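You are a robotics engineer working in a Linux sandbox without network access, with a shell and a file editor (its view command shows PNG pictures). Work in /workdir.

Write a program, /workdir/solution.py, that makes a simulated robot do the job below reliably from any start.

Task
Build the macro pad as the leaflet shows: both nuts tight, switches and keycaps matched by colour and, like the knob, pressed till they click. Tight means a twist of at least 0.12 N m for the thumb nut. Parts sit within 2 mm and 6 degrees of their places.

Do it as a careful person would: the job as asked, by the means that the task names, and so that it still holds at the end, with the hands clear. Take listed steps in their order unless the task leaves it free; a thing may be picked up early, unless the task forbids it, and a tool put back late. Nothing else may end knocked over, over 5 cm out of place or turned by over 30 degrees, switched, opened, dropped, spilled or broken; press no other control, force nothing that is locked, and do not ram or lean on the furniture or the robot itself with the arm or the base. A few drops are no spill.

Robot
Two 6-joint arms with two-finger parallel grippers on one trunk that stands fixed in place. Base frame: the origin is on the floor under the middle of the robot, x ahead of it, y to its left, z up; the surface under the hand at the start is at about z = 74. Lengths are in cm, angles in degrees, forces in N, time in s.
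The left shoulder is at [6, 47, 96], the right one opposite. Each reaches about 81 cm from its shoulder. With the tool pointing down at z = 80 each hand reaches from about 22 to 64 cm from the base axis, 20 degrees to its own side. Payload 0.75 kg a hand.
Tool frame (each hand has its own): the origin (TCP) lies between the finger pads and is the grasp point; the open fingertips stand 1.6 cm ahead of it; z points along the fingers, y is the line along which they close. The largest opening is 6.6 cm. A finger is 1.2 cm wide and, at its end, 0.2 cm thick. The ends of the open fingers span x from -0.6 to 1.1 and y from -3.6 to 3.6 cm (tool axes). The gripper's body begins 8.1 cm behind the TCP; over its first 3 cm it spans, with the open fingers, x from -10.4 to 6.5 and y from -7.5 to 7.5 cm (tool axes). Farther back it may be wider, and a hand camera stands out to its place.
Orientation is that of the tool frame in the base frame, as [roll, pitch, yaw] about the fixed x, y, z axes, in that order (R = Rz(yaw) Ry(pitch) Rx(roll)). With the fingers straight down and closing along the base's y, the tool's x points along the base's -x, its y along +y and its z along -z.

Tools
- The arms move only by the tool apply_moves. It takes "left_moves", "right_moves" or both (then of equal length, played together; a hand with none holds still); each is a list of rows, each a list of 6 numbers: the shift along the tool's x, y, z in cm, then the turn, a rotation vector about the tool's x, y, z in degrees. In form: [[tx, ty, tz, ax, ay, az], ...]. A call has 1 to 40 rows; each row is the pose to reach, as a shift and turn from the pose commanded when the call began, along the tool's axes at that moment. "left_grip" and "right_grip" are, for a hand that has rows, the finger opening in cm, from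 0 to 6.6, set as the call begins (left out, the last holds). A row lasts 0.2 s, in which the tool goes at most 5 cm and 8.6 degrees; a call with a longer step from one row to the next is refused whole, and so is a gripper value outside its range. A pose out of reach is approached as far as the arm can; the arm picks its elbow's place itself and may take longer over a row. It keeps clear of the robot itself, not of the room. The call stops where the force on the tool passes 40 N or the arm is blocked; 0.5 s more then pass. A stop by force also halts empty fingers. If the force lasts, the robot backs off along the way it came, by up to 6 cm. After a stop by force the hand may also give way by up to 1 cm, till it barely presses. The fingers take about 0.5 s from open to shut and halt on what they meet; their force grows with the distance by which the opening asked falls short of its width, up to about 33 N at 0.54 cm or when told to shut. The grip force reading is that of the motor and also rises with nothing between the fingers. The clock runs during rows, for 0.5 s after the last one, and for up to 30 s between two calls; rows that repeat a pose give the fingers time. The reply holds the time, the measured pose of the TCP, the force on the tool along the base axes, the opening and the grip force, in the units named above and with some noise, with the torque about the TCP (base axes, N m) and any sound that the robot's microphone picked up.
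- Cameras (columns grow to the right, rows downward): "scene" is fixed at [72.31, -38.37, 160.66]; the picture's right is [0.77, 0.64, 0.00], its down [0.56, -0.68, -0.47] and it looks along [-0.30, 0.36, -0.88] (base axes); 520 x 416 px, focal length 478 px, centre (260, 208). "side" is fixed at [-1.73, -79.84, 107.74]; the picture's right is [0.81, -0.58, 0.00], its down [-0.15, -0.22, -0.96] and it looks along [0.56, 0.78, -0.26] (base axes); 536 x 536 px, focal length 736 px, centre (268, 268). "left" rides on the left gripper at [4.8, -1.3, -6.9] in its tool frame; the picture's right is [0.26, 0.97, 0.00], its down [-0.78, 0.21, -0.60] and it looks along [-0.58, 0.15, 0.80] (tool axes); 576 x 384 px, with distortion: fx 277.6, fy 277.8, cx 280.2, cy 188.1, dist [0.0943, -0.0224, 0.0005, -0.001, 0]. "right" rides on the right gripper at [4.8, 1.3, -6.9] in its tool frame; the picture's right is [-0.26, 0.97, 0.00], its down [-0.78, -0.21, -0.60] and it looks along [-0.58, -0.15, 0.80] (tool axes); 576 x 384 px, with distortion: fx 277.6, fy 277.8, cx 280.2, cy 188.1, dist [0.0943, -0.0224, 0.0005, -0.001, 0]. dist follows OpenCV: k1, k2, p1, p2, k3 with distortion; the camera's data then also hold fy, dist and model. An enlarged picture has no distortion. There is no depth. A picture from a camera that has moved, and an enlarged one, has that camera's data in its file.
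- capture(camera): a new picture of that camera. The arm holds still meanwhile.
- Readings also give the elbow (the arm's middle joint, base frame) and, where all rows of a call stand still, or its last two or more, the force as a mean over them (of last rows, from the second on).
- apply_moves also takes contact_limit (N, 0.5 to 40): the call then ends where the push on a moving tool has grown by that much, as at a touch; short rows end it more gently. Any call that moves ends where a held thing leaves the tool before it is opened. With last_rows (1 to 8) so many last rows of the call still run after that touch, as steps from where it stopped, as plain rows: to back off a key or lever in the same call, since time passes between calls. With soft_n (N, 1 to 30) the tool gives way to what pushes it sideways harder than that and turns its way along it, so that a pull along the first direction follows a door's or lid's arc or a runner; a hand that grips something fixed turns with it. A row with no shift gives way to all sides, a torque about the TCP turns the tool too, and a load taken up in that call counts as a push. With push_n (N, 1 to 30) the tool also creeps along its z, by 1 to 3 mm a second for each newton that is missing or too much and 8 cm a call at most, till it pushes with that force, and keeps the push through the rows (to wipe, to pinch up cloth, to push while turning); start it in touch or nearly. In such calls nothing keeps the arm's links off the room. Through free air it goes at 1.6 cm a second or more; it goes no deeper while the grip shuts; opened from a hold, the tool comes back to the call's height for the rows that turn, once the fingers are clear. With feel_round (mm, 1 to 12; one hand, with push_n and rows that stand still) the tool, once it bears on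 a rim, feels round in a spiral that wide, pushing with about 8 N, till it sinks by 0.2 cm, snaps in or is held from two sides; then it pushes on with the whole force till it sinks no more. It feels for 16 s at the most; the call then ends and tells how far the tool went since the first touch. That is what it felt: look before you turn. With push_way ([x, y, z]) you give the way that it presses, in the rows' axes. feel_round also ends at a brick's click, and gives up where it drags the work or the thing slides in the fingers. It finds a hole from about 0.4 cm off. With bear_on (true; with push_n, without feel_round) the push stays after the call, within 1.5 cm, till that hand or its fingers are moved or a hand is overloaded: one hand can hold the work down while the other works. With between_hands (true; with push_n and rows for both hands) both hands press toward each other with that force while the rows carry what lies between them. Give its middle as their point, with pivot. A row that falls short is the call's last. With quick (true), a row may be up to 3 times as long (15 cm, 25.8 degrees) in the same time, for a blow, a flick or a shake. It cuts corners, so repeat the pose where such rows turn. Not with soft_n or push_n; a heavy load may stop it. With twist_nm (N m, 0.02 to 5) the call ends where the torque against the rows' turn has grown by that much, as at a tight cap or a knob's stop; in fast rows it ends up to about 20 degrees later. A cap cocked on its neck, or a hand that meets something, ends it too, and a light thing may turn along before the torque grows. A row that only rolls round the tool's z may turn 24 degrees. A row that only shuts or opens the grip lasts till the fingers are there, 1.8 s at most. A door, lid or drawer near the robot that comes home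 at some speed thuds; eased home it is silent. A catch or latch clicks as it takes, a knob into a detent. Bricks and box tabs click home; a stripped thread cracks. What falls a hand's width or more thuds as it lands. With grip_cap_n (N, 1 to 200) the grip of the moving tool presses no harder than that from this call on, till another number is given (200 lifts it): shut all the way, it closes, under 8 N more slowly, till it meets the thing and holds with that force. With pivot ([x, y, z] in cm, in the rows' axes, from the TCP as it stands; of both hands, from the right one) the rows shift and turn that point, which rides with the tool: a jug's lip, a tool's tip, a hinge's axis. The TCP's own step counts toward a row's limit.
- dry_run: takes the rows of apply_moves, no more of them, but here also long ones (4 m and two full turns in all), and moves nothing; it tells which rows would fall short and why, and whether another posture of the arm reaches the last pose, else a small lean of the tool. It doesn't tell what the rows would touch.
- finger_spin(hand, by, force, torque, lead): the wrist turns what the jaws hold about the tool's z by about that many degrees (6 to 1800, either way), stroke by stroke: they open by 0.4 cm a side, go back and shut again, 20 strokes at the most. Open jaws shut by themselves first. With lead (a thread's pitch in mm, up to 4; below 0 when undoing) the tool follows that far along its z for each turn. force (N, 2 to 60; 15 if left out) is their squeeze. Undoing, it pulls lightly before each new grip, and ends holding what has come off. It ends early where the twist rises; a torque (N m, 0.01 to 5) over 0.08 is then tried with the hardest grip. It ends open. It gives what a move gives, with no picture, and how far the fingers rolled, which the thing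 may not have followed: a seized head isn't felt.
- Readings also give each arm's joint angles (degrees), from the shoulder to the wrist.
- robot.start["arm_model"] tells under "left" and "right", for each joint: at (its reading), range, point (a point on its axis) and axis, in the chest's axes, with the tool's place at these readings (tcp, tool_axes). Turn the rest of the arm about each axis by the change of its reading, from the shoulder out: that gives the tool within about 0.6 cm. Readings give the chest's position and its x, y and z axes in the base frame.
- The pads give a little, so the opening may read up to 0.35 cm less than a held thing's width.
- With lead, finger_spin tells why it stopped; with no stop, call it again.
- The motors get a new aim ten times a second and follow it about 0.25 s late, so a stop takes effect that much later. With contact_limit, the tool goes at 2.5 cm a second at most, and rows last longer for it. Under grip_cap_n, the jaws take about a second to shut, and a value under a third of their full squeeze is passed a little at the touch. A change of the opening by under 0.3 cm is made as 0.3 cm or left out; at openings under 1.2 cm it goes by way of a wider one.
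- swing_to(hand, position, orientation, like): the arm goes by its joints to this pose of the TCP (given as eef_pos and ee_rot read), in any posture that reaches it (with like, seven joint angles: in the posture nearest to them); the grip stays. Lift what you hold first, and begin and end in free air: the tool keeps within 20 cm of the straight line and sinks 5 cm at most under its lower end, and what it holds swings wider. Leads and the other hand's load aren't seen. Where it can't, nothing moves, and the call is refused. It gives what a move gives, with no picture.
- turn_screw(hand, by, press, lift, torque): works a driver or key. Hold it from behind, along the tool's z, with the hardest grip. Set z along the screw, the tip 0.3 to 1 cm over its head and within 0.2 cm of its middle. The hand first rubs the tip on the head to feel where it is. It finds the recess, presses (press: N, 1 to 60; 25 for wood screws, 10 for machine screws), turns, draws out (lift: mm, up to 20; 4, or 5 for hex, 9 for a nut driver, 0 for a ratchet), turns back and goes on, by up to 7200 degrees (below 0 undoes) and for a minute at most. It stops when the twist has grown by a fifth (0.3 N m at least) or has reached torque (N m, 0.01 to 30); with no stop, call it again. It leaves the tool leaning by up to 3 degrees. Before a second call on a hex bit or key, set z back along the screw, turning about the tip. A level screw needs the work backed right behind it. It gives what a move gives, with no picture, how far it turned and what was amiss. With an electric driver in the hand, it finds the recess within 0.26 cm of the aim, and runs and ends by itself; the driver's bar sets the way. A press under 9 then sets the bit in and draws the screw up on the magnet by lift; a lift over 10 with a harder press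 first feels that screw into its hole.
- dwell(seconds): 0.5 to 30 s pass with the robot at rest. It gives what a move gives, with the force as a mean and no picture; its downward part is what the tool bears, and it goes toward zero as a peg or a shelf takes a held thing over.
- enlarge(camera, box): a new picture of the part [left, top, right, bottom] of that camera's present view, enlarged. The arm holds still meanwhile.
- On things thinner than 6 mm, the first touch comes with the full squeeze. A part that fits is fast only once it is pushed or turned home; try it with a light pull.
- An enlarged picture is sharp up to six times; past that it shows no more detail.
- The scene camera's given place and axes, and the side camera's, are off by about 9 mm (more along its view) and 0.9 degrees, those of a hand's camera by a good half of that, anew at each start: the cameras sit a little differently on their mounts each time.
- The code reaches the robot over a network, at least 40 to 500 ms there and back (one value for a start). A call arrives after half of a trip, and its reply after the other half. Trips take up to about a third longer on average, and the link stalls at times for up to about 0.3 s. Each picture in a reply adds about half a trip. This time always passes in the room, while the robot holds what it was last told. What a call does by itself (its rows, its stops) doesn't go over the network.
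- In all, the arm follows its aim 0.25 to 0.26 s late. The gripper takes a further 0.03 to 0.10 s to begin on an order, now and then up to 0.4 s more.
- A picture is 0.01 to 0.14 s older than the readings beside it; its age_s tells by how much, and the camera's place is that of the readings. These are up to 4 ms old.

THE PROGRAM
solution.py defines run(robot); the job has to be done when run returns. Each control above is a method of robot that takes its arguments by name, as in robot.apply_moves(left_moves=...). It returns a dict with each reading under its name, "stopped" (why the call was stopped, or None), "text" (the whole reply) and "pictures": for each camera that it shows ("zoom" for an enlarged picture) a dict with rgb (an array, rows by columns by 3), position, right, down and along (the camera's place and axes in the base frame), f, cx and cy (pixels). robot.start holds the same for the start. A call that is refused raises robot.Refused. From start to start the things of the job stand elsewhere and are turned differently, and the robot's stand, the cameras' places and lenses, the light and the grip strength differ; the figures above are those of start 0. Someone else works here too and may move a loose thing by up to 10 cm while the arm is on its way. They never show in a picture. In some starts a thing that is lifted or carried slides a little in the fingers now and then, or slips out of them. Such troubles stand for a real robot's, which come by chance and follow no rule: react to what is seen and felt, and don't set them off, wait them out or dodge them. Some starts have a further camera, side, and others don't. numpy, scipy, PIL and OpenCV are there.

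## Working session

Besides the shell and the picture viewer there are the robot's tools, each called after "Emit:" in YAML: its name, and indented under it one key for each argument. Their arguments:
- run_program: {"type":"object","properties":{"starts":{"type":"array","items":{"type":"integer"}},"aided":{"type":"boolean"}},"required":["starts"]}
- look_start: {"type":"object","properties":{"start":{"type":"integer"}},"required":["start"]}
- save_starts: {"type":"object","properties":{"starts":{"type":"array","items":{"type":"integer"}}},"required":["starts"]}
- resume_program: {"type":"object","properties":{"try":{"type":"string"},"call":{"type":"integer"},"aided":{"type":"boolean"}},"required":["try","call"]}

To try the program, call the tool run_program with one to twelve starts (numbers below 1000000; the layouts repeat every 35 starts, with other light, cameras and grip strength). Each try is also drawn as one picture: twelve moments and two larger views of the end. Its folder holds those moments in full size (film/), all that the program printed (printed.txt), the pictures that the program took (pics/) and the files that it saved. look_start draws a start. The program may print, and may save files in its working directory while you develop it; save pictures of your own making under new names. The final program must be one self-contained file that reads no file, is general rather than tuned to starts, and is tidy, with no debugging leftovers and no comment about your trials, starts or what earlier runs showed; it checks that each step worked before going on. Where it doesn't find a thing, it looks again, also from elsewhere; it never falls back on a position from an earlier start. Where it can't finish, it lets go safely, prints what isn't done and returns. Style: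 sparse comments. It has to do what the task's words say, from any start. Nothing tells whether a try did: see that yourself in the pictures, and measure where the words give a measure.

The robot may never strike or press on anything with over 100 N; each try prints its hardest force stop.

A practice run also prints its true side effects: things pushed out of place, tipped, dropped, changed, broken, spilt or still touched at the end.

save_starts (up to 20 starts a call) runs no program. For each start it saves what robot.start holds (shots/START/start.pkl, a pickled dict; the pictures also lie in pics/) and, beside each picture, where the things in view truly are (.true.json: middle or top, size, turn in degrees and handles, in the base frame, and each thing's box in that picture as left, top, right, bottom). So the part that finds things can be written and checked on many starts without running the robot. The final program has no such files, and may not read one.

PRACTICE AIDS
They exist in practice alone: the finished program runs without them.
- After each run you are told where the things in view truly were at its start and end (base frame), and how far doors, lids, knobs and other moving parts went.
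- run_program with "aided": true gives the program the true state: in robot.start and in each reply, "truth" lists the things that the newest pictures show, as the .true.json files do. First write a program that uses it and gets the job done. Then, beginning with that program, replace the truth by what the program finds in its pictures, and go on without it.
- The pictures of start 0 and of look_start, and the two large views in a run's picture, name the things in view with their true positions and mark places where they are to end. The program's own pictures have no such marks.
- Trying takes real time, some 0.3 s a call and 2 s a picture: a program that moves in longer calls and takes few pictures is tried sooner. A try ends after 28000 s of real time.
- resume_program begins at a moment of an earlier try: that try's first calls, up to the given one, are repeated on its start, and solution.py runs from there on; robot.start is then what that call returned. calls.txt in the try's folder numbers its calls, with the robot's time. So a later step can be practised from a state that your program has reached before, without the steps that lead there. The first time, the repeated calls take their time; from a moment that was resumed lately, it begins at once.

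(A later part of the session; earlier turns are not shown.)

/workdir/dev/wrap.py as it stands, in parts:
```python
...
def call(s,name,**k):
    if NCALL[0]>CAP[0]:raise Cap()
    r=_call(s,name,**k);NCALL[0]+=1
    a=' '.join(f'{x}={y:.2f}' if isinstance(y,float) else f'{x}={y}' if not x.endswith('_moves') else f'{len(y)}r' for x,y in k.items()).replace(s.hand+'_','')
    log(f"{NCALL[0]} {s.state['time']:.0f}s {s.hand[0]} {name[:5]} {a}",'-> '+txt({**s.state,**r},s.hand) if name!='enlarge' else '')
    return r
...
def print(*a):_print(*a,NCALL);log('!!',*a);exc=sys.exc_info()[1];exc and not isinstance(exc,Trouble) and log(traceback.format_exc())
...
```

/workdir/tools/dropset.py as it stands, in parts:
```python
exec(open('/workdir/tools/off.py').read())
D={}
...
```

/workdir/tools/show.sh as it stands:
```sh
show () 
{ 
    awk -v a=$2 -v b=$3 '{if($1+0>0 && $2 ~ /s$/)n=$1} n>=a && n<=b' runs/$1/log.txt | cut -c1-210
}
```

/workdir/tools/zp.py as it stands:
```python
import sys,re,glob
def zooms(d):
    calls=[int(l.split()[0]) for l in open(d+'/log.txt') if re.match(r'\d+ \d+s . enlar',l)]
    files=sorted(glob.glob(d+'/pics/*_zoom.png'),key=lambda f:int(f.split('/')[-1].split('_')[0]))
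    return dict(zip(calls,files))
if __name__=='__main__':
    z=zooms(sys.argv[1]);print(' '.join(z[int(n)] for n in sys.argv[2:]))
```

```bash
cd /workdir && cat >> tools/show.sh <<'E'
brief () { awk -v a=$2 -v b=$3 '{if($1+0>0 && $2 ~ /s$/)n=$1} n>=a && n<=b {if($0 ~ />> take|>> put_down|^!!|DROP|>> hunt|INSPECT (switch|cap|nut|knob)|== STEP|grip=0.00/ || ($0 ~ /stray|identify/ && $0 !~ /wide/)) print n": "$0}' runs/$1/log.txt | grep -v "RNG\|NCALL" | sed 's/  */ /g; s/\[[-0-9. ]*\] \[\([-0-9. ]*\)\]$/\1/' | cut -c1-150; }
E
. tools/show.sh; brief 040_start135 463 530; echo; brief 040_start135 1011 1260;echo; brief 040_start126 527 880
```

```text
463: 463 900s l apply 3r grip=0.00 -> [40.6, 10.22, 80.99] F[2.6, -3.5, -1.5] Tz0.05 w0.0 g25.4 
463: !! the pink switch: can't multiply sequence by non-int of type 'numpy.bool'
470: INSPECT switch 0.33 [-0.02 0.02 -0.24 -1.27 1.51 0.75] 
474: >> hunt switch pink [831]
481: stray pink switch 0.71 [49.03 19.17 77.32] tilt 172 
481: >> take pink switch way(left a180 l132 sl46 p0 o2.9 c12.9 [39. 21.]) [889]
483: identify cap 0.54 171  0.08 -0.33
483: stray pink switch 0.59 [49.25 19.26 77.13] tilt 162 
483: >> take pink switch way(left a0 l120 sl42 p0 o2.9 c11.8 [40. 24.]) [897]
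486: identify cap 0.49 154  0.03 -0.06
486: stray pink switch 0.52 [49.15 18.89 76.94] tilt 167 
486: >> take pink switch way(left a180 l126 sl41 p0 o2.9 c12.8 [39. 21.]) [907]
489: identify cap 0.57 169  0.03 -0.14
489: stray pink switch 0.67 [49.3 19.19 76.99] tilt 165 
489: >> take pink switch way(left a0 l132 sl34 p0 o2.9 c13.4 [39. 21.]) [919]
492: identify cap 0.6 167  0.07 -0.22
492: stray pink switch 0.64 [49.17 18.86 77.16] tilt 166 
492: >> take pink switch way(left a180 l120 sl46 p0 o2.9 c11.9 [39. 21.]) [929]
495: identify cap 0.49 153  0.04 -0.11
495: stray pink switch 0.59 [49.37 19.22 77.01] tilt 160 
495: >> take pink switch way(left a0 l126 sl34 p0 o2.9 c12.6 [40. 24.]) [939]
498: identify cap 0.54 169  0.09 -0.4 
498: stray pink switch 0.65 [49.18 18.85 77.17] tilt 165 
498: >> take pink switch way(left a180 l120 sl45 p0 o2.9 c11.7 [39. 21.]) [956]
501: identify cap 0.49 152  0.04 -0.1 
501: stray pink switch 0.57 [49.39 19.16 76.95] tilt 162 
501: >> take pink switch way(left a0 l132 sl31 p0 o2.9 c13.4 [39. 21.]) [969]
504: identify cap 0.58 190  0.07 -0.19
504: stray pink switch 0.67 [49.2 18.93 77.03] tilt 164 
504: >> take pink switch way(left a180 l120 sl44 p0 o2.9 c12.1 [39. 21.]) [980]
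507: identify cap 0.51 153  0.04 -0.11
507: stray pink switch 0.57 [49.35 19.19 76.92] tilt 162 
507: >> take pink switch way(left a0 l132 sl31 p0 o2.9 c13.4 [39. 21.]) [990]
510: identify cap 0.64 190  0.06 -0.11
510: stray pink switch 0.66 [49.2 18.91 77.02] tilt 163 
510: >> take pink switch way(left a180 l120 sl43 p0 o2.9 c12.1 [39. 21.]) [1001]
513: identify cap 0.49 153  0.03 -0.07
513: stray pink switch 0.61 [49.37 19.15 76.93] tilt 162 
513: >> take pink switch way(left a0 l132 sl31 p0 o2.9 c13.4 [39. 21.]) [1011]
516: identify cap 0.65 190  0.05 -0.11
516: stray pink switch 0.68 [49.21 18.94 77.04] tilt 164 
516: >> take pink switch way(left a180 l120 sl44 p0 o2.9 c12.0 [39. 21.]) [1025]
519: identify cap 0.5 154  0.04 -0.1 
519: stray pink switch 0.57 [49.37 19.19 76.95] tilt 162 
519: >> take pink switch way(left a0 l132 sl31 p0 o2.9 c13.4 [39. 21.]) [1039]
522: identify cap 0.64 190  0.05 -0.11
522: stray pink switch 0.66 [49.2 18.92 77.03] tilt 163 
522: !! the pink switch: the switch cannot be got hold of
528: INSPECT switch 0.35 [-0.03 0.02 -0.34 -1.39 3. 0.63] 
528: >> take pink switch way(left a180 l120 sl43 p0 o2.9 c12.1 [39. 20.]) [1065]

1011: 1011 2603s l apply 3r grip=0.00 -> [50.3, 23.72, 81.84] F[6.4, -3.8, -1.5] Tz0.11 w0.0 g24.5 
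1011: !! the red cap: can't multiply sequence by non-int of type 'numpy.bool'
1018: INSPECT cap 0.47 [-0.01 -0.06 0.12 -3.69 1.04 -0.76] 
1022: >> hunt cap red [2438]
1029: stray red cap 0.39 [46.12 19.69 77.37] tilt 117 
1031: stray red cap 0.44 [51.43 26.19 78.22] tilt 110 
1033: stray red cap 0.42 [46.9 22.21 76.43] tilt 24 
1035: stray red cap 0.41 [47.63 24.73 76.42] tilt 25 
1086: >> hunt cap red [2549]
1094: stray red cap 0.37 [45.93 19.65 77.97] tilt 117 
1097: stray red cap 0.49 [ 49.55 -33.48 74.63] tilt 174 
1099: stray red cap 0.12 [ 63.76 -33.97 74.94] tilt 24 
1101: stray red cap 0.23 [ 47.64 -34.41 74.98] tilt 91 
1101: !! the red cap: the cap is not to be found
1108: INSPECT cap 0.49 [-0.01 -0.05 0.17 -4.46 1.11 -0.78] 
1108: >> hunt cap red [2646]
1115: stray red cap 0.37 [46.15 19.68 77.25] tilt 117 
1117: stray red cap 0.49 [51.48 26.62 78.28] tilt 110 
1119: stray red cap 0.43 [46.88 22.17 76.38] tilt 25 
1121: stray red cap 0.41 [47.59 24.66 76.42] tilt 25 
1163: >> hunt cap red [2733]
1170: stray red cap 0.42 [45.18 19.19 77.14] tilt 74 
1173: stray red cap 0.41 [ 47.89 -32.5 74.75] tilt 10 
1175: stray red cap 0.44 [ 49.52 -33.59 75.07] tilt 53 
1177: stray red cap 0.18 [ 65.14 -35.5 74.92] tilt 149 
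1177: !! the red cap: the cap is not to be found
1184: INSPECT cap 0.47 [-0.01 -0.04 0.17 -4.36 1.1 -0.73] 
1184: >> hunt cap red [2793]
1191: stray red cap 0.45 [45.91 19.71 77.24] tilt 111 
1193: stray red cap 0.45 [51.74 26.44 77.25] tilt 110 
1195: stray red cap 0.42 [46.91 22.16 76.41] tilt 25 
1197: stray red cap 0.43 [47.6 24.65 76.39] tilt 25 
1248: !! the red cap: no way to take the red cap
1255: INSPECT cap 0.47 [-0.01 -0.04 0.18 -4.3 1.26 -0.88] 
1255: !! the red cap: no way to take the red cap

527: 527 870s l apply 3r grip=0.00 -> [48.59, 12.71, 81.24] F[-2.4, 2.8, 0.1] Tz0.07 w0.0 g22.2 
527: !! the red switch: can't multiply sequence by non-int of type 'numpy.bool'
534: INSPECT switch 0.49 [-0.02 -0.01 -0.34 0.01 2.22 0.33] 
538: >> hunt switch red [814]
545: stray red switch 0.66 [44.82 13.69 75.65] tilt 163 
545: >> take red switch way(left a270 l162 sl15 p0 o2.3 c28.9 [37. 16.]) [847]
547: identify switch 0.52 415 -0.5 -0.32
547: stray red switch 0.62 [44.93 13.34 74.89] tilt 145 
547: >> take red switch way(left a180 l138 sl21 p0 o2.3 c35.6 [37. 16.]) [852]
549: identify cap 0.56 185 -0.18 -0.06
549: stray red switch 0.65 [44.63 13.61 75.55] tilt 154 
549: >> take red switch way(left a270 l120 sl34 p0 o2.3 c26.9 [37. 16.]) [864]
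551: identify cap 0.46 193 -0.51 0.37
551: stray red switch 0.58 [44.96 14.02 75.6 ] tilt 154 
551: >> take red switch way(left a90 l120 sl41 p0 o2.3 c28.3 [37. 16.]) [876]
554: identify cap 0.45 166 -0.39 0.34
554: stray red switch 0.48 [44.54 13.38 75.6 ] tilt 150 
558: >> hunt switch red [896]
565: stray red switch 0.67 [44.81 13.73 75.69] tilt 163 
565: >> take red switch way(left a180 l162 sl12 p0 o2.3 c27.9 [37. 16.]) [931]
567: identify switch 0.49 368 -0.5 -0.22
567: stray red switch 0.66 [44.77 13.67 75.75] tilt 161 
573: !! the red switch: the fingers do not get down beside the part
580: INSPECT switch 0.47 [-0.02 -0.01 -0.31 -0.44 2.69 0.25] 
580: >> take red switch way(left a270 l126 sl42 p0 o2.3 c27.8 [37. 15.]) [973]
582: identify cap 0.54 166 -0.57 0.17
582: stray red switch 0.48 [45.66 14.05 74.95] tilt 130 
586: >> hunt switch red [989]
593: stray red switch 0.66 [44.82 13.6 75.69] tilt 167 
593: >> take red switch way(left a270 l168 sl3 p0 o2.3 c27.8 [37. 15.]) [1023]
595: identify cap 0.68 180 -0.98 -0.13
595: stray red switch 0.64 [45.01 13.58 75.54] tilt 153 
599: >> hunt switch red [1036]
606: stray red switch 0.65 [44.89 13.59 75.64] tilt 166 
608: stray red switch 0.68 [43.28 11.52 75.66] tilt 165 
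608: >> take red switch way(left a270 l162 sl6 p0 o2.3 c29.6 [37. 15.]) [1087]
610: identify cap 0.67 185 -0.49 -0.42
610: stray red switch 0.68 [43.35 11.55 75.54] tilt 154 
610: >> take red switch way(left a270 l150 sl8 p0 o2.3 c29.6 [37. 15.]) [1096]
612: identify cap 0.63 192 -0.98 -0.32
612: stray red switch 0.65 [43.4 11.67 75.65] tilt 160 
612: >> take red switch way(left a180 l126 sl40 p0 o2.3 c27.9 [37. 15.]) [1102]
614: identify cap 0.53 164 0.2 0.46
614: stray red switch 0.47 [43.05 11.31 75.6 ] tilt 162 
618: >> hunt switch red [1116]
625: stray red switch 0.66 [46.45 15.69 75.54] tilt 157 
627: stray red switch 0.67 [44.88 13.58 75.49] tilt 157 
627: >> take red switch way(left a270 l156 sl3 p0 o2.3 c29.6 [37. 15.]) [1154]
629: identify cap 0.67 184 -0.97 -0.11
629: stray red switch 0.65 [44.96 13.61 75.59] tilt 156 
629: >> take red switch way(right a180 l-144 sl50 p0 o2.3 c27.2 [32. 11.]) [1162]
632: identify cap 0.36 191 -0.6 0.39
632: stray red switch 0.35 [44.65 14.4 76.35] tilt 157 
637: >> hunt switch red [1188]
644: stray red switch 0.66 [44.88 13.58 75.52] tilt 157 
644: >> take red switch way(left a270 l156 sl2 p0 o2.3 c28.8 [37. 15.]) [1218]
646: identify cap 0.66 184 -0.94 -0.09
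646: stray red switch 0.63 [44.93 13.64 75.6 ] tilt 174 
650: >> hunt switch red [1228]
657: stray red switch 0.66 [44.86 13.59 75.65] tilt 167 
659: stray red switch 0.67 [43.3 11.52 75.69] tilt 166 
659: >> take red switch way(left a270 l162 sl6 p0 o2.3 c29.0 [37. 15.]) [1283]
661: identify cap 0.67 184 -0.29 -0.46
661: stray red switch 0.68 [43.35 11.55 75.62] tilt 154 
661: >> take red switch way(left a180 l132 sl45 p0 o2.3 c24.6 [37. 15.]) [1288]
663: identify cap 0.54 168 -0.22 -0.19
663: stray red switch 0.45 [43.1 10.65 74.94] tilt 133 
667: >> hunt switch red [1300]
674: stray red switch 0.65 [44.84 13.59 75.67] tilt 167 
676: stray red switch 0.66 [46.45 15.64 75.53] tilt 157 
676: >> take red switch way(left a180 l150 sl7 p0 o2.3 c30.8 [37. 16.]) [1331]
678: identify cap 0.59 196 -0.47 -0.25
678: stray red switch 0.69 [46.47 15.74 75.7 ] tilt 157 
678: >> take red switch way(left a180 l156 sl11 p0 o2.3 c26.8 [37. 16.]) [1335]
680: identify cap 0.69 165 -0.63 -0.47
680: stray red switch 0.59 [46.61 15.84 75.56] tilt 145 
684: >> hunt switch red [1346]
691: stray red switch 0.66 [44.85 13.6 75.67] tilt 163 
691: >> take red switch way(left a180 l168 sl11 p0 o2.3 c28.4 [37. 15.]) [1369]
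693: identify cap 0.66 159 -0.51 0.16
693: stray red switch 0.57 [44.9 13.5 75.66] tilt 156 
697: >> hunt switch red [1378]
704: stray red switch 0.67 [46.44 15.65 75.54] tilt 157 
704: >> take red switch way(left a270 l144 sl14 p0 o2.3 c30.7 [37. 16.]) [1403]
706: identify cap 0.64 175  0.09 -0.34
706: stray red switch 0.72 [46.39 15.73 76. ] tilt 168 
706: !! the red switch: the switch cannot be got hold of
713: INSPECT switch 0.45 [-0.02 0. -0.32 0.02 2.24 -0.22] 
713: >> take red switch way(left a180 l150 sl26 p0 o2.3 c29.5 [37. 16.]) [1415]
716: identify switch 0.53 337 -0.22 -0.25
716: stray red switch 0.7 [46.28 15.57 75.49] tilt 155 
716: >> take red switch way(left a0 l120 sl39 p0 o2.3 c27.9 [37. 16.]) [1422]
719: identify cap 0.59 172 -0.57 -0.43
719: stray red switch 0.0 [47.13 16.09 74.99] tilt 118 
723: >> hunt switch red [1438]
730: stray red switch 0.47 [41.08 3.27 74.92] tilt 164 
732: stray red switch 0.66 [44.86 13.58 75.65] tilt 166 
734: stray red switch 0.67 [46.45 15.68 75.67] tilt 166 
734: >> take red switch way(left a270 l150 sl16 p0 o2.3 c30.4 [37. 16.]) [1490]
736: identify cap 0.52 176 -0.39 -0.36
736: stray red switch 0.63 [46.39 15.75 75.93] tilt 176 
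736: !! the red switch: the left hand cannot reach [47.6 14.9 78.6]
743: INSPECT switch 0.47 [-0.02 0.01 -0.32 0.49 2.86 0.43] 
743: >> take red switch way(left a0 l138 sl41 p0 o2.3 c29.1 [37. 16.]) [1502]
745: identify cap 0.46 183 -0.54 -0.42
745: stray red switch 0.5 [46.77 16.01 75.53] tilt 148 
745: >> take red switch way(left a180 l138 sl25 p0 o2.3 c29.6 [37. 16.]) [1509]
748: identify cap 0.65 164 -0.5 -0.38
748: stray red switch 0.68 [46.42 15.52 75.45] tilt 149 
748: >> take red switch way(left a0 l150 sl31 p0 o2.3 c29.9 [37. 16.]) [1521]
751: identify cap 0.51 203 -0.58 -0.42
751: stray red switch 0.56 [46.6 15.6 76.08] tilt 136 
751: >> take red switch way(left a270 l138 sl2 p0 o2.3 c25.9 [37. 16.]) [1531]
753: identify cap 0.59 156 -0.65 -0.46
753: stray red switch 0.61 [46.58 15.7 75.51] tilt 144 
753: >> take red switch way(left a270 l144 sl14 p0 o2.3 c28.2 [37. 16.]) [1538]
755: identify cap 0.58 175 -0.59 -0.45
755: stray red switch 0.54 [46.69 15.91 75.51] tilt 147 
759: >> hunt switch red [1547]
766: stray red switch 0.67 [44.85 13.59 75.68] tilt 167 
766: >> take red switch way(left a270 l168 sl3 p0 o2.3 c28.3 [37. 15.]) [1571]
768: identify cap 0.64 183 -0.95 -0.1 
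768: stray red switch 0.61 [44.94 13.56 75.55] tilt 161 
772: >> hunt switch red [1581]
779: stray red switch 0.65 [44.85 13.59 75.68] tilt 167 
781: stray red switch 0.67 [46.43 15.64 75.6 ] tilt 166 
781: >> take red switch way(left a0 l138 sl42 p0 o2.3 c29.6 [37. 16.]) [1617]
783: identify cap 0.46 171 -0.59 -0.44
783: stray red switch 0.0 [47.21 16.08 75.02] tilt 111 
787: >> hunt switch red [1630]
794: stray red switch 0.66 [44.88 13.57 75.5 ] tilt 157 
794: >> take red switch way(left a270 l156 sl3 p0 o2.3 c29.7 [37. 15.]) [1652]
796: identify cap 0.64 187 -0.99 -0.12
796: stray red switch 0.65 [44.95 13.61 75.62] tilt 157 
802: !! the red switch: the fingers do not get down beside the part
809: INSPECT switch 0.47 [-0.01 -0. -0.33 -0.41 2.06 0.33] 
809: >> take red switch way(left a180 l138 sl39 p0 o2.3 c27.3 [37. 15.]) [1683]
812: identify cap 0.49 163 -0.42 0.28
812: stray red switch 0.5 [44.82 13.08 75.43] tilt 144 
812: >> take red switch way(left a0 l120 sl45 p0 o2.3 c26.4 [37. 15.]) [1691]
815: identify cap 0.43 190 -0.73 -0.02
815: stray red switch 0.39 [44.92 13.41 76.18] tilt 127 
819: >> hunt switch red [1705]
826: stray red switch 0.66 [44.9 13.54 75.5 ] tilt 157 
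826: >> take red switch way(left a270 l156 sl2 p0 o2.3 c28.3 [37. 15.]) [1726]
828: identify cap 0.68 185 -0.97 -0.09
828: stray red switch 0.64 [44.94 13.61 75.6 ] tilt 155 
832: >> hunt switch red [1737]
839: stray red switch 0.66 [46.46 15.67 75.67] tilt 166 
839: >> take red switch way(left a270 l150 sl16 p0 o2.3 c30.4 [37. 16.]) [1760]
841: identify cap 0.49 175 -0.27 -0.31
841: stray red switch 0.63 [46.41 15.74 75.93] tilt 175 
841: !! the red switch: the left hand cannot reach [47.6 14.9 78.6]
848: INSPECT switch 0.46 [-0.02 0. -0.32 -0.1 2.27 -0.09] 
848: >> take red switch way(left a0 l138 sl41 p0 o2.3 c29.1 [37. 16.]) [1775]
850: identify cap 0.48 189 -0.56 -0.43
850: stray red switch 0.52 [46.79 15.99 75.5 ] tilt 145 
850: >> take red switch way(left a180 l132 sl28 p0 o2.3 c28.3 [37. 16.]) [1781]
853: identify cap 0.56 187 -0.49 -0.36
853: stray red switch 0.61 [46.49 15.28 74.9 ] tilt 155 
853: >> take red switch way(left a180 l-120 sl47 p0 o2.3 c35.8 [37. 15.]) [1790]
855: identify cap 0.54 191 -0.59 -0.06
855: stray red switch 0.32 [45.36 15.71 74.9 ] tilt 140 
859: >> hunt switch red [1805]
866: stray red switch 0.66 [44.89 13.55 75.5 ] tilt 156 
868: stray red switch 0.67 [46.45 15.62 75.62] tilt 164 
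868: >> take red switch way(left a270 l150 sl15 p0 o2.3 c30.0 [37. 16.]) [1829]
870: identify cap 0.68 196  0.08 -0.32
870: stray red switch 0.73 [46.4 15.74 76.01] tilt 170 
870: !! the red switch: the left hand cannot reach [47.3 14.8 78.8]
877: INSPECT switch 0.47 [-0.02 -0. -0.29 -0.47 1.14 0.19] 
877: >> take red switch way(left a180 l138 sl37 p0 o2.3 c29.1 [37. 16.]) [1844]
880: identify cap 0.43 181 -0.45 -0.33
880: stray red switch 0.55 [46.02 15.22 74.88] tilt 149 
880: >> take red switch way(left a0 l120 sl31 p0 o2.3 c34.9 [37. 15.]) [1853]
```

```bash
cd /workdir && cat > tools/raw.py <<'E'
# python tools/raw.py out cols scale run:call[s] ...   (s = overlay of stray, o = overlay)
import sys;sys.path.insert(0,'/workdir/tools')
import cv2,numpy as np,functools,os
from zp import zooms
Z=functools.cache(zooms)
out,cols,sc=sys.argv[1],int(sys.argv[2]),float(sys.argv[3]);ims=[]
for a in sys.argv[4:]:
    r,c=a.split(':');d=f'/workdir/runs/{r[:3]}_start{r[4:]}'
    f=f'{d}/ov/{c}.jpg' if c[-1]=='s' else f'{d}/ov/{c[:-1]}.jpg' if c[-1]=='o' else Z(d)[int(c)]
    im=cv2.imread(f) if os.path.exists(f) else np.zeros((384,576,3),np.uint8);im=cv2.resize(im,(int(576*sc),int(384*sc)),interpolation=cv2.INTER_AREA)
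    cv2.putText(im,a,(3,14),0,.45,(0,0,0),3);cv2.putText(im,a,(3,14),0,.45,(255,255,255),1);ims.append(im)
ims+=[ims[0]*0]*(-len(ims)%cols)
cv2.imwrite(out,np.vstack([np.hstack(ims[k:k+cols]) for k in range(0,len(ims),cols)]))
E
python tools/raw.py view/a.png 3 0.9 040_135:481 040_135:483s 040_135:486s 040_135:1029 040_135:1029s 040_135:1024 040_126:545s 040_126:540 040_125:395s
```

```text
(no output)
```

View /workdir/view/a.png

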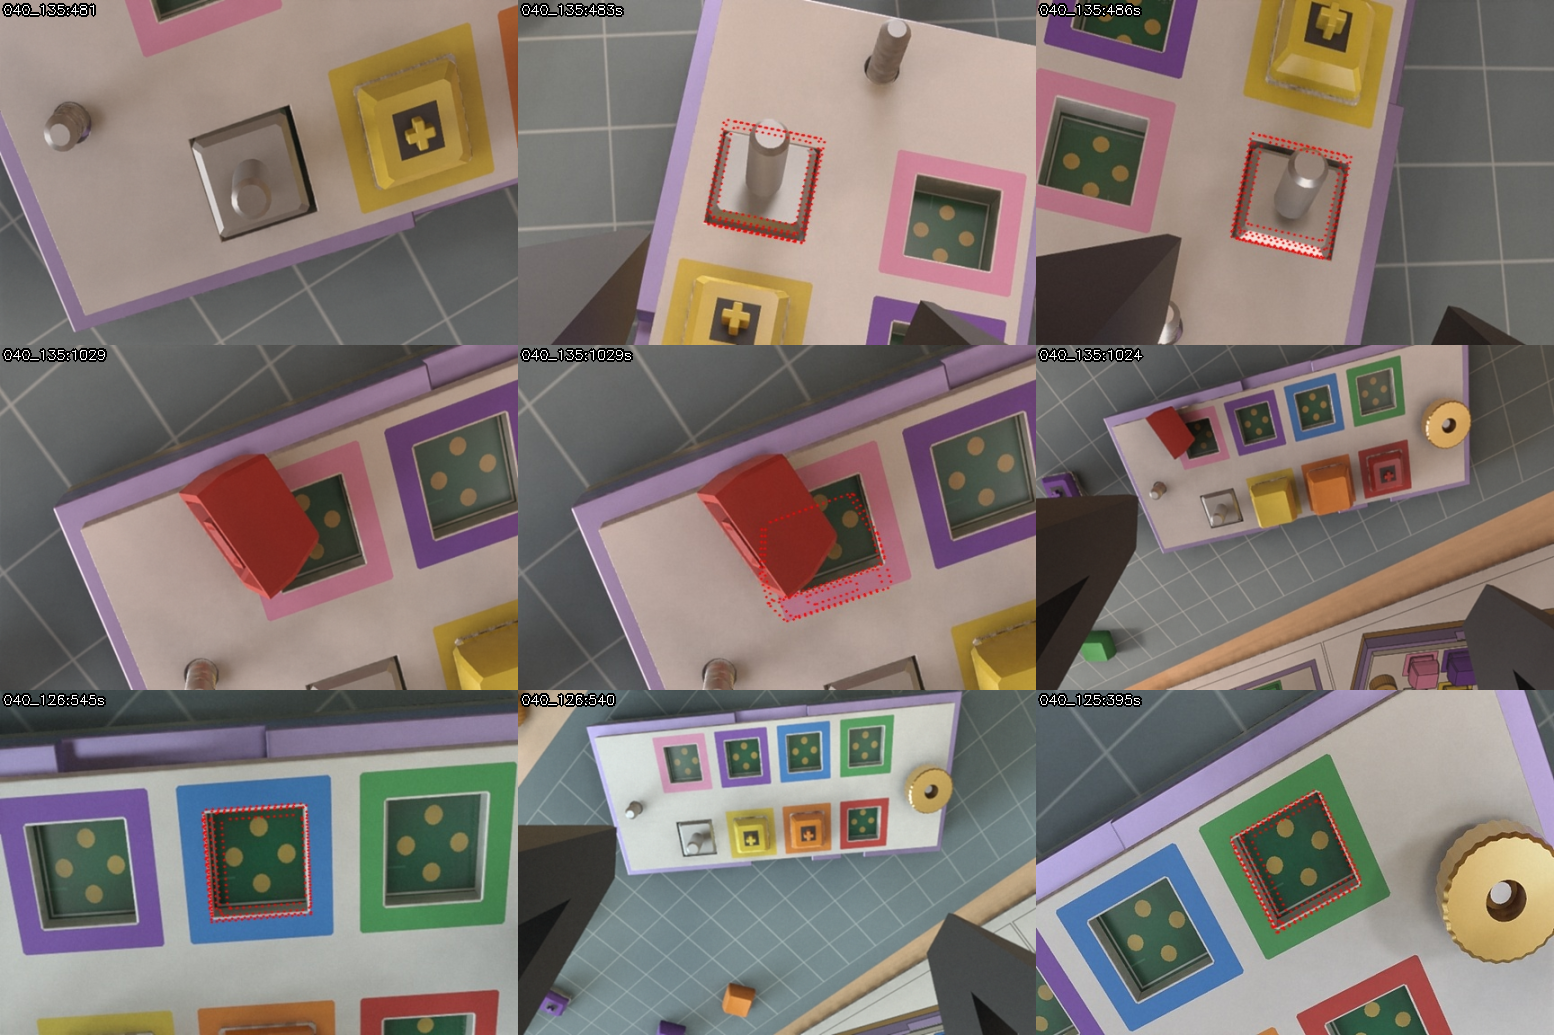

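```bash
cd /workdir && cat > tools/cases.py <<'E'
import glob,re,sys
for d in sorted(glob.glob(f'/workdir/runs/{sys.argv[1]}_start*')):
    n=0;out=[];cur=None
    for l in open(d+'/log.txt'):
        m=re.match(r'(\d+) \d+s ',l)
        if m:n=int(m[1])
        if l.startswith('>> persist'):cur=[];name=l[11:].split('  ')[0].strip()[:16]
        if l.startswith('!!') and ("multiply" in l or 'injected' in l):cur.append(f'DROP{n}')
        elif l.startswith('!!') and cur is not None and len(cur)<7:cur.append(f'!{n}')
        m=re.match(r' +stray .* ([\d.]+) \[(.*)\] tilt (\d+) $',l)
        if m and cur is not None and int(m[3])>12 and len(cur)<6:cur.append(f'{n}:{m[1]}/z{m[2].split()[2]}/t{m[3]}')
        if l.startswith('== STEP') and cur and not(len(cur)==1):print(d[-3:],l[8:].strip(),' '.join(cur))
E
python tools/cases.py 040 | cut -c1-175
```

```text
121 the orange switch False 724 DROP331 349:0.68/z75.54/t156 351:0.5/z74.94/t135 353:0.47/z75.87/t159 364:0.69/z75.53/t156 366:0.52/z74.97/t125 !443
121 the red switch True 187 DROP1056 !1139 1154:0.17/z74.82/t125
121 the pink switch False 648 DROP1243 1261:0.68/z75.58/t169 1263:0.59/z75.44/t147 1265:0.44/z76.28/t134 1276:0.68/z75.58/t167 1278:0.63/z75.6/t154 !1337
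125 the orange switch False 815 DROP377 395:0.68/z75.6/t158 397:0.53/z74.93/t136 400:0.5/z74.85/t144 411:0.65/z75.57/t157 413:0.67/z75.48/t154 !486
126 the yellow switch True 94 DROP346 359:0.27/z74.91/t137
126 the red switch False 487 DROP527 545:0.66/z75.65/t163 547:0.62/z74.89/t145 549:0.65/z75.55/t154 551:0.58/z75.6/t154 554:0.48/z75.6/t150 !573
126 the yellow cap True 106 DROP1094 1107:0.87/z74.56/t179 1109:0.85/z74.57/t179 1126:0.81/z74.89/t102
126 the red cap True 77 DROP1295 !1304
128 the orange switch False 519 !375 !443 !505 !593 !623 !687 !763
128 the orange cap True 210 DROP1156 1175:0.73/z74.83/t106 1178:0.79/z74.9/t100 !1287
128 the red cap True 105 DROP1373 1391:0.67/z74.83/t106 1394:0.83/z74.84/t107
128 the knob True 107 DROP1475 1493:0.56/z75.77/t71
131 the yellow switch False 558 DROP253 279:0.7/z75.66/t165 281:0.5/z74.94/t132 284:0.49/z74.91/t178 286:0.54/z74.9/t144 297:0.72/z75.73/t167 !335
131 the pink switch True 246 DROP981 999:0.68/z77.42/t166 1001:0.46/z76.87/t150 1012:0.67/z75.71/t166 1014:0.63/z75.41/t149 1016:0.53/z74.93/t129 !1082
131 the red cap True 133 DROP1396 1418:0.78/z75.05/t45 1420:0.71/z75.05/t44 !1447
131 the knob True 118 DROP1535 1544:0.36/z75.23/t120
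132 the yellow cap True 117 DROP694 707:0.89/z74.57/t179 710:0.87/z74.55/t180 730:0.78/z74.89/t102
132 the knob False 658 DROP939 957:0.67/z75.63/t90 959:0.52/z75.69/t90 961:0.55/z75.69/t83 972:0.62/z75.91/t80 974:0.56/z75.91/t95 !1058
134 the yellow switch False 974 DROP234 264:0.64/z74.9/t156 266:0.65/z75.59/t159 268:0.65/z75.57/t160 270:0.68/z75.53/t156 272:0.56/z74.88/t147 !390
134 the red switch True 131 DROP1303 1321:0.72/z74.91/t158 1323:0.55/z74.89/t146 1325:0.0/z74.92/t167 1336:0.71/z74.9/t157 1338:0.48/z75.47/t163
134 the orange cap True 123 DROP1547 1556:0.47/z74.93/t153 1570:0.91/z74.56/t180 1572:0.86/z74.56/t179 1591:0.64/z75./t85 1593:0.78/z74.88/t102
134 the red cap True 152 DROP1688 1706:0.47/z74.83/t106 1708:0.44/z76.48/t26 1710:0.3/z76.43/t114
134 the knob False 75 DROP1844 !1851 !1857 !1863 !1869 !1875 !1881
135 the pink switch False 397 DROP463 481:0.71/z77.32/t172 483:0.59/z77.13/t162 486:0.52/z76.94/t167 489:0.67/z76.99/t165 492:0.64/z77.16/t166 !522
135 the red cap False 373 DROP1011 1029:0.39/z77.37/t117 1031:0.44/z78.22/t110 1033:0.42/z76.43/t24 1035:0.41/z76.42/t25 1094:0.37/z77.97/t117 !1101
135 the knob True 135 DROP1386 1399:0.59/z74.95/t180 1401:0.68/z74.95/t180 1419:0.69/z74.95/t91
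136 the yellow switch False 418 DROP195 221:0.7/z75.48/t156 223:0.67/z75.45/t150 !228 238:0.49/z74.92/t170 241:0.53/z74.89/t145 !292
136 the red switch False 847 DROP705 723:0.65/z75.82/t162 725:0.64/z75.68/t165 727:0.63/z75.38/t160 729:0.65/z75.62/t167 731:0.56/z75.4/t146 !822
137 nut True 119 DROP236 246:0.52/z74.94/t107 249:0.57/z74.94/t104
137 the knob True 141 DROP949 967:0.65/z75.69/t89 969:0.64/z75.55/t91 971:0.44/z78.68/t79 973:0.65/z75.83/t82 975:0.51/z75.64/t84
138 the pink switch False 935 DROP486 504:0.67/z75.75/t165 506:0.57/z74.94/t135 509:0.5/z74.97/t125 511:0.49/z74.94/t128 514:0.42/z76.11/t160 !594
138 the yellow cap True 168 DROP1422 1444:0.7/z74.84/t106 1446:0.68/z74.9/t105 !1450 1458:0.56/z74.83/t106 !1463
139 the orange switch True 98 398:0.03/z74.84/t140 DROP434
139 the red switch False 479 DROP503 521:0.69/z77.38/t165 523:0.33/z76.67/t156 534:0.67/z77.33/t164 536:0.55/z77.04/t163 539:0.49/z76.88/t153 !611
139 the yellow cap True 140 DROP1091 1114:0.83/z74.57/t179 1118:0.94/z74.56/t179 1144:0.76/z74.88/t98
139 the red cap True 413 !1292 1309:0.51/z78./t176 1311:0.41/z76.21/t26 1371:0.47/z75.03/t29 1377:0.25/z74.81/t14 1382:0.53/z78.33/t177 !1460
139 the knob True 141 DROP1685 1698:0.63/z74.95/t180 1700:0.7/z74.95/t180 1717:0.55/z74.99/t85
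```

```bash
cd /workdir && . tools/show.sh; show 040_start128 340 378 | grep -v "^ *search\|<<" | cut -c1-170; python tools/raw.py view/a.png 3 0.9 040_128:230 040_128:300o 040_128:380 040_128:382o
```

```text
340 658s l enlar camera=left box=[194, 107, 353, 213] 
      fit switch 0.3 610 [ 0.12 -0.02  0.    0.6  -1.24 -0.01] 
341 658s l enlar camera=left box=[138, 17, 414, 201] 
      fit pad 0.84 1347 [-0.    0.    0.    0.02  0.02 -0.  ] 
      EMPTY switch 0.35 [-0.02 -0.   -0.14  0.93 -1.42  0.45]
342 662s l apply 7r -> [36.33, 5.82, 78.2] F[-0.1, 1.1, 11.4] Tz-0.05 w1.68 g25.8 
343 663s l apply 2r -> [36.39, 5.72, 78.18] F[0.8, 1.8, 13.5] Tz-0.07 w1.68 g25.8 
344 665s l apply 2r -> [36.46, 5.65, 78.08] F[0.9, -0.6, 14.2] Tz-0.12 w1.66 g26.2 
345 666s l apply 2r -> [36.46, 5.64, 78.05] F[2.4, -2.0, 14.0] Tz-0.08 w1.65 g25.5 
346 667s l apply 2r -> [36.45, 5.65, 78.02] F[3.1, -2.4, 14.6] Tz-0.02 w1.66 g26.2 
347 669s l apply 2r -> [36.44, 5.66, 78.01] F[2.4, -1.6, 11.6] Tz-0.02 w1.66 g25.9 
      sink 1.18 [-0.37  0.23 -1.18] [-0.31  1.    0.07]
348 670s l apply 4r -> [36.38, 5.71, 77.99] F[3.2, -3.0, 14.0] Tz0.01 w1.66 g25.8 
349 672s l apply 2r -> [36.37, 5.72, 77.98] F[0.9, 1.0, 13.5] Tz-0.05 w1.66 g26.0 
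350 673s l apply 2r -> [36.35, 5.71, 77.91] F[0.6, 1.7, 14.3] Tz-0.04 w1.66 g26.0 
351 674s l apply 2r -> [36.31, 5.73, 77.9] F[5.1, -2.7, 11.5] Tz0.0 w1.65 g25.8 
352 676s l apply 2r -> [36.26, 5.77, 77.88] F[4.3, -2.8, 15.1] Tz-0.05 w1.66 g25.8 
353 677s l apply 2r -> [36.23, 5.8, 77.85] F[2.7, -0.4, 15.3] Tz-0.01 w1.65 g25.5 
      sink 1.04 [-0.15  0.08 -1.04] [-0.43  0.25  0.05]
354 679s l apply 4r -> [36.22, 5.82, 77.85] F[2.6, -0.8, 13.1] Tz0.0 w1.65 g26.2 
355 680s l apply 2r -> [36.21, 5.82, 77.84] F[3.0, -2.3, 17.5] Tz0.03 w1.65 g26.2 
356 682s l apply 2r -> [36.21, 5.82, 77.84] F[2.3, -2.4, 18.5] Tz-0.06 w1.65 g26.7 
357 683s l apply 2r -> [36.21, 5.82, 77.84] F[2.9, -1.0, 19.6] Tz-0.12 w1.65 g26.0 
358 684s l apply 2r -> [36.21, 5.82, 77.84] F[0.6, -0.2, 19.9] Tz-0.07 w1.65 g25.9 
359 686s l apply 2r -> [36.21, 5.82, 77.84] F[1.0, 0.3, 20.6] Tz-0.07 w1.65 g25.9 
      sink 1.02 [-0.04  0.06 -1.02] [-0.42  0.19  0.16]
360 687s l apply 4r -> [36.21, 5.82, 77.82] F[4.8, -3.8, 17.5] Tz-0.01 w1.65 g25.6 
361 689s l apply 2r -> [36.19, 5.81, 77.82] F[3.8, -1.7, 17.5] Tz0.08 w1.65 g25.7 
362 690s l apply 2r -> [36.2, 5.81, 77.81] F[2.8, -0.1, 18.9] Tz-0.09 w1.65 g26.3 
363 691s l apply 2r -> [36.19, 5.81, 77.82] F[7.1, -4.5, 13.1] Tz-0.08 w1.65 g26.3 
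364 693s l apply 2r -> [36.2, 5.82, 77.82] F[6.8, -4.3, 18.7] Tz0.0 w1.65 g26.2 
365 694s l apply 2r -> [36.18, 5.85, 77.82] F[4.5, -0.5, 19.6] Tz-0.04 w1.65 g25.7 
      sink 1.01 [-0.16  0.02 -1.01] [-0.82 -0.01  0.04]
366 697s l apply 10r -> [35.25, 6.65, 78.0] F[1.7, -1.2, -0.5] Tz-0.02 w1.65 g26.1 
367 697s l enlar camera=left box=[193, 113, 367, 229] 
      fit switch 0.36 588 [ 0.09 -0.    0.01 -0.51 -3.11  2.54] 
368 697s l enlar camera=left box=[98, 58, 430, 279] 
      fit pad 0.74 1150 [ 0.    0.    0.    0.1  -0.04 -0.  ] 
      EMPTY switch 0.48 [-0.   -0.01  0.19 -0.15 -0.1  -2.09]
369 700s l apply 5r -> [35.4, 6.33, 77.82] F[-0.5, 2.3, 16.8] Tz0.02 w1.65 g26.2 
370 702s l apply 2r -> [35.59, 6.08, 77.81] F[-5.8, 9.0, 29.1] Tz0.04 w1.65 g26.0 
371 703s l apply 2r -> [35.8, 5.76, 77.81] F[-4.7, 8.4, 29.7] Tz-0.03 w1.65 g26.5 
372 704s l apply 2r -> [35.81, 5.75, 77.81] F[-6.8, 9.5, 31.4] Tz0.09 w1.65 g26.7 
373 706s l apply 2r -> [35.83, 5.74, 77.81] F[-6.6, 8.9, 34.3] Tz-0.01 w1.65 g26.5 
374 707s l apply 2r -> [35.83, 5.73, 77.81] F[-7.1, 9.7, 31.3] Tz-0.04 w1.65 g26.5 
      sink 1.37 [ 0.    0.4  -1.37] [-0.41  0.67 -0.06]
375 709s l apply 4r -> [35.85, 5.64, 77.83] F[-0.6, 0.8, 2.8] Tz0.04 w1.65 g26.4 stops so far: 1, the hardest at 40 N / stopped in row 4 (left hand): the force on the too
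!! the orange switch: stopped in row 4 (left hand): the force on the tool passed its limit at 40 N (the readings
>> recover [703]
376 710s l apply 1r -> [35.81, 5.69, 77.83] F[1.0, 1.0, -0.6] Tz0.02 w1.65 g26.1 stops so far: 1, the hardest at 40 N
377 713s l apply 7r -> [35.74, 5.67, 81.89] F[-0.9, -0.6, -3.7] Tz0.02 w1.65 g25.6 stops so far: 1, the hardest at 40 N
>> put_down  [709]
378 716s l apply 14r -> [28.11, 0.23, 77.84] F[-0.3, 1.3, 1.5] Tz0.0 w1.65 g26.1 stops so far: 1, the hardest at 40 NTraceback (most recent call last):
  File "/workdir/tools/raw.py", line 9, in <module>
    f=f'{d}/ov/{c}.jpg' if c[-1]=='s' else f'{d}/ov/{c[:-1]}.jpg' if c[-1]=='o' else Z(d)[int(c)]
                                                                                     ~~~~^^^^^^^^
KeyError: 230
```

```bash
cd /workdir && . tools/show.sh; brief 040_start128 227 340; show 040_start128 333 340 | cut -c1-150;  python tools/raw.py view/a.png 3 0.9 040_128:340o 040_128:341o 040_128:367o
```

```text
227: 227 444s l apply 3r grip=0.00 -> [31.8, 1.47, 80.86] F[-3.1, 6.6, 0.3] Tz0.0 w0.0 g20.1 
227: !! nut: can't multiply sequence by non-int of type 'numpy.bool'
234: INSPECT nut 0.18 [ 0. 0. -0.21 -0.23 -0.06 -0.08] 
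234: >> take nut way(left a0 l0 sl0 p1 o3.1 c0.0 None) [363]
236: identify nut 0.7 225 [ 0.07 0.06 0.05 0.24 0.08 -0.33] 
236: stray None nut 0.7 [27.95 18.06 74.55] tilt 0 
241: 241 471s l apply 3r grip=0.00 -> [28.24, 17.76, 75.68] F[-0.4, 0.5, 3.9] Tz0.02 w1.66 g26.6 
257: INSPECT nut 0.8 [-0.02 0. 0.52 0.15 -0.29 0.07] 
257: == STEP nut True 42
257: >> take yellow switch way(left a0 l0 sl0 p1 o2.9 c0.4 None) [404]
259: identify switch 0.68 376  0.12 -0.94
259: stray yellow switch 0.68 [32.24 2.66 74.61] tilt 0 
266: 266 513s l apply 3r grip=0.00 -> [32.74, 2.43, 75.8] F[-0.1, -2.0, 3.5] Tz0.08 w1.46 g26.1 
288: INSPECT switch 0.72 [-0.03 -0.03 -0.01 -0.3 -0.91 0.7 ] 
304: INSPECT switch 0.72 [-0.04 -0.02 -0.12 -0.42 -0.5 0.24] clicked
304: == STEP the yellow switch True 47
304: >> take orange switch way(right a0 l0 sl0 p0 o2.9 c0.5 [28. 1.]) [489]
307: identify switch 0.64 423  0.45 -0.79
307: stray orange switch 0.65 [ 36.65 -21.09 74.61] tilt 1 
312: 312 591s r apply 3r grip=0.00 -> [37.03, -21.05, 75.68] F[-1.3, -0.5, 3.7] Tz-0.02 w1.46 g25.4 
313: >> put_down [504]
320: >> take orange switch way(left a270 l0 sl0 p1 o2.9 c0.4 None) [519]
323: identify switch 0.67 404  0.5 -0.8
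323: stray orange switch 0.67 [28.46 1.2 74.61] tilt 1 
327: 327 629s l apply 3r grip=0.00 -> [28.75, 1.2, 75.93] F[-1.8, 4.3, 2.2] Tz-0.01 w1.7 g26.0 
329: >> take orange switch way(left a180 l0 sl0 p1 o2.9 c0.6 None) [537]
331: identify switch 0.71 406  0.51 -0.73
331: stray orange switch 0.7 [27.83 1.2 74.62] tilt 1 
337: 337 650s l apply 3r grip=0.00 -> [27.78, 0.8, 75.88] F[0.4, -0.3, 4.2] Tz-0.04 w1.68 g25.9 
333 645s l apply 2r -> [27.86, 0.8, 76.15] F[-1.3, 1.9, 1.8] Tz0.0 w2.9 g0.1 
334 646s l apply 2r -> [27.85, 0.79, 76.07] F[-0.4, 2.9, 0.8] Tz0.04 w2.9 g0.1 
335 647s l apply 2r -> [27.85, 0.79, 76.04] F[-1.5, 1.2, 2.0] Tz0.05 w2.9 g0.0 
336 649s l apply 2r -> [27.81, 0.85, 75.89] F[-1.0, 1.8, 1.6] Tz0.0 w2.9 g0.0 
      sink -0.01 [0.   0.04 0.01] [-0.32  0.18 -0.09]
337 650s l apply 3r grip=0.00 -> [27.78, 0.8, 75.88] F[0.4, -0.3, 4.2] Tz-0.04 w1.68 g25.9 
338 652s l apply 5r -> [27.7, 0.96, 78.67] F[-0.1, 0.1, -2.9] Tz-0.02 w1.68 g26.0 
<< take True
>> offer  [552]
339 658s l apply 23r -> [35.99, 6.08, 81.25] F[4.3, -5.8, -1.7] Tz-0.03 w1.68 g26.5 
340 658s l enlar camera=left box=[194, 107, 353, 213] 
      fit switch 0.3 610 [ 0.12 -0.02  0.    0.6  -1.24 -0.01] 
      search switch 0.7 644 [-0.22  0.15  0.87  0.42  1.39 -0.05] 
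```

View /workdir/view/a.png

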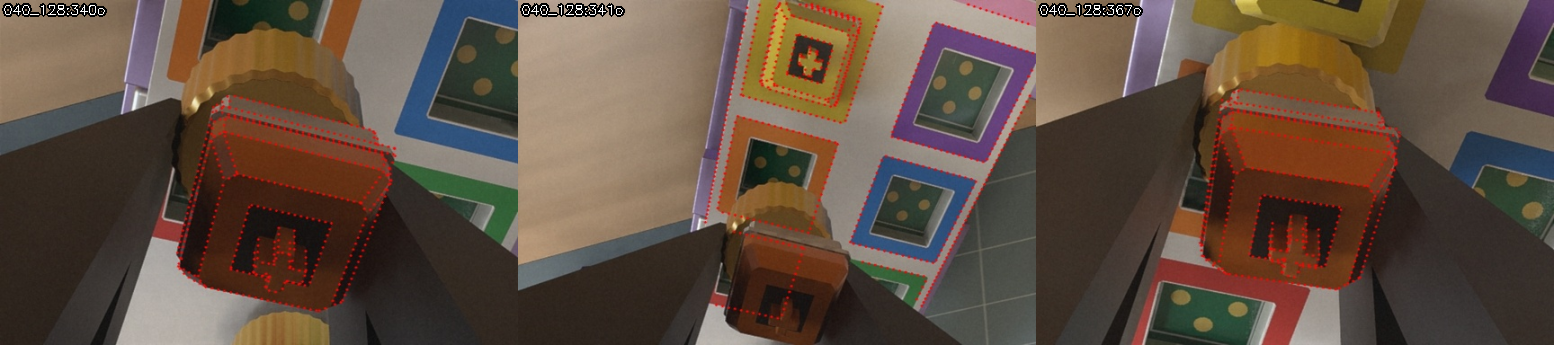

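```bash
cd /workdir && cat tools/dropset.py | head -30; python tools/raw.py view/a.png 4 0.66 040_126:1107s 040_126:1126s 040_128:1178s 040_128:1493s 040_131:1420s 040_132:957s 040_135:1401s 040_135:1419s 040_137:249s 040_138:1446s 040_134:1321s 040_136:238s
```

```text
exec(open('/workdir/tools/off.py').read())
D={}
for s in (82,83,84,86):
    d=f'/workdir/runs/036_start{s}';D[s]=(restore(d+'/job.pkl',RB()),*pickle.load(open(d+'/views.pkl','rb')))
def close(s,k):
    p,v=D[s][2][k];return unpack(D[s][0],v),p
def crop(V,p,size=300,r=1.5,im=None,s=1):
    c=V.local(frame(p))[:3,3];u=V.project(c)*s;r=int(V.f/norm(c)*r*s)
    im=V.rgb[...,::-1].copy() if im is None else im
    return cv2.resize(cv2.getRectSubPix(im,(2*r,2*r),tuple(map(float,u))),(size,size),interpolation=cv2.INTER_CUBIC if 2*r<size else cv2.INTER_AREA)
LAB={82:'6 pink switch 90,10 pink cap 100,12 yellow cap 100,18 - knob 180,24 green switch 120,34 - nut 180,36 orange cap 100,40 red cap 100,42 purple switch 140,46 yellow switch 140,4 orange switch 0,14 green cap 0,22 blue cap 0,26 purple cap 0,38 red switch 0,44 - nut 0,50 blue switch 0',
83:'18 green cap 100,26 blue cap 180,38 orange cap 100,40 pink cap 0,44 - knob 90,48 purple cap 180,56 yellow switch 140,20 purple switch 0,22 orange switch 0,28 blue switch 0,32 yellow cap 0,34 green switch 0,42 red cap 0,46 - nut 0,50 pink switch 0,52 red switch 0,54 - nut 0',
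84:'49 yellow switch 90,53 blue switch 120,72 - knob 180,74 orange cap 180,78 green cap 180,80 red switch 120,86 pink switch 90,30 red cap 0,37 yellow cap 0,55 - nut 0,59 purple cap 0,65 blue cap 0,68 green switch 0,82 pink cap 0,90 - nut 0,92 orange switch 0,94 purple switch 0',
86:'20 green cap 180,22 orange switch 140,28 orange cap 180,38 yellow cap 100,42 red cap 180,58 pink cap 100,60 blue cap 100,24 red switch 0,34 purple switch 0,36 green switch 0,40 yellow switch 0,46 blue switch 0,54 pink switch 0,70 - nut 0,74 - knob 0,86 - nut 0,96 purple cap 0'}
ITEMS=[(s,int(k)+j,None if c=='-' else c,kind,int(t)) for s,l in LAB.items() for k,c,kind,t in (x.split() for x in l.split(',')) for j in (0,1)]
```

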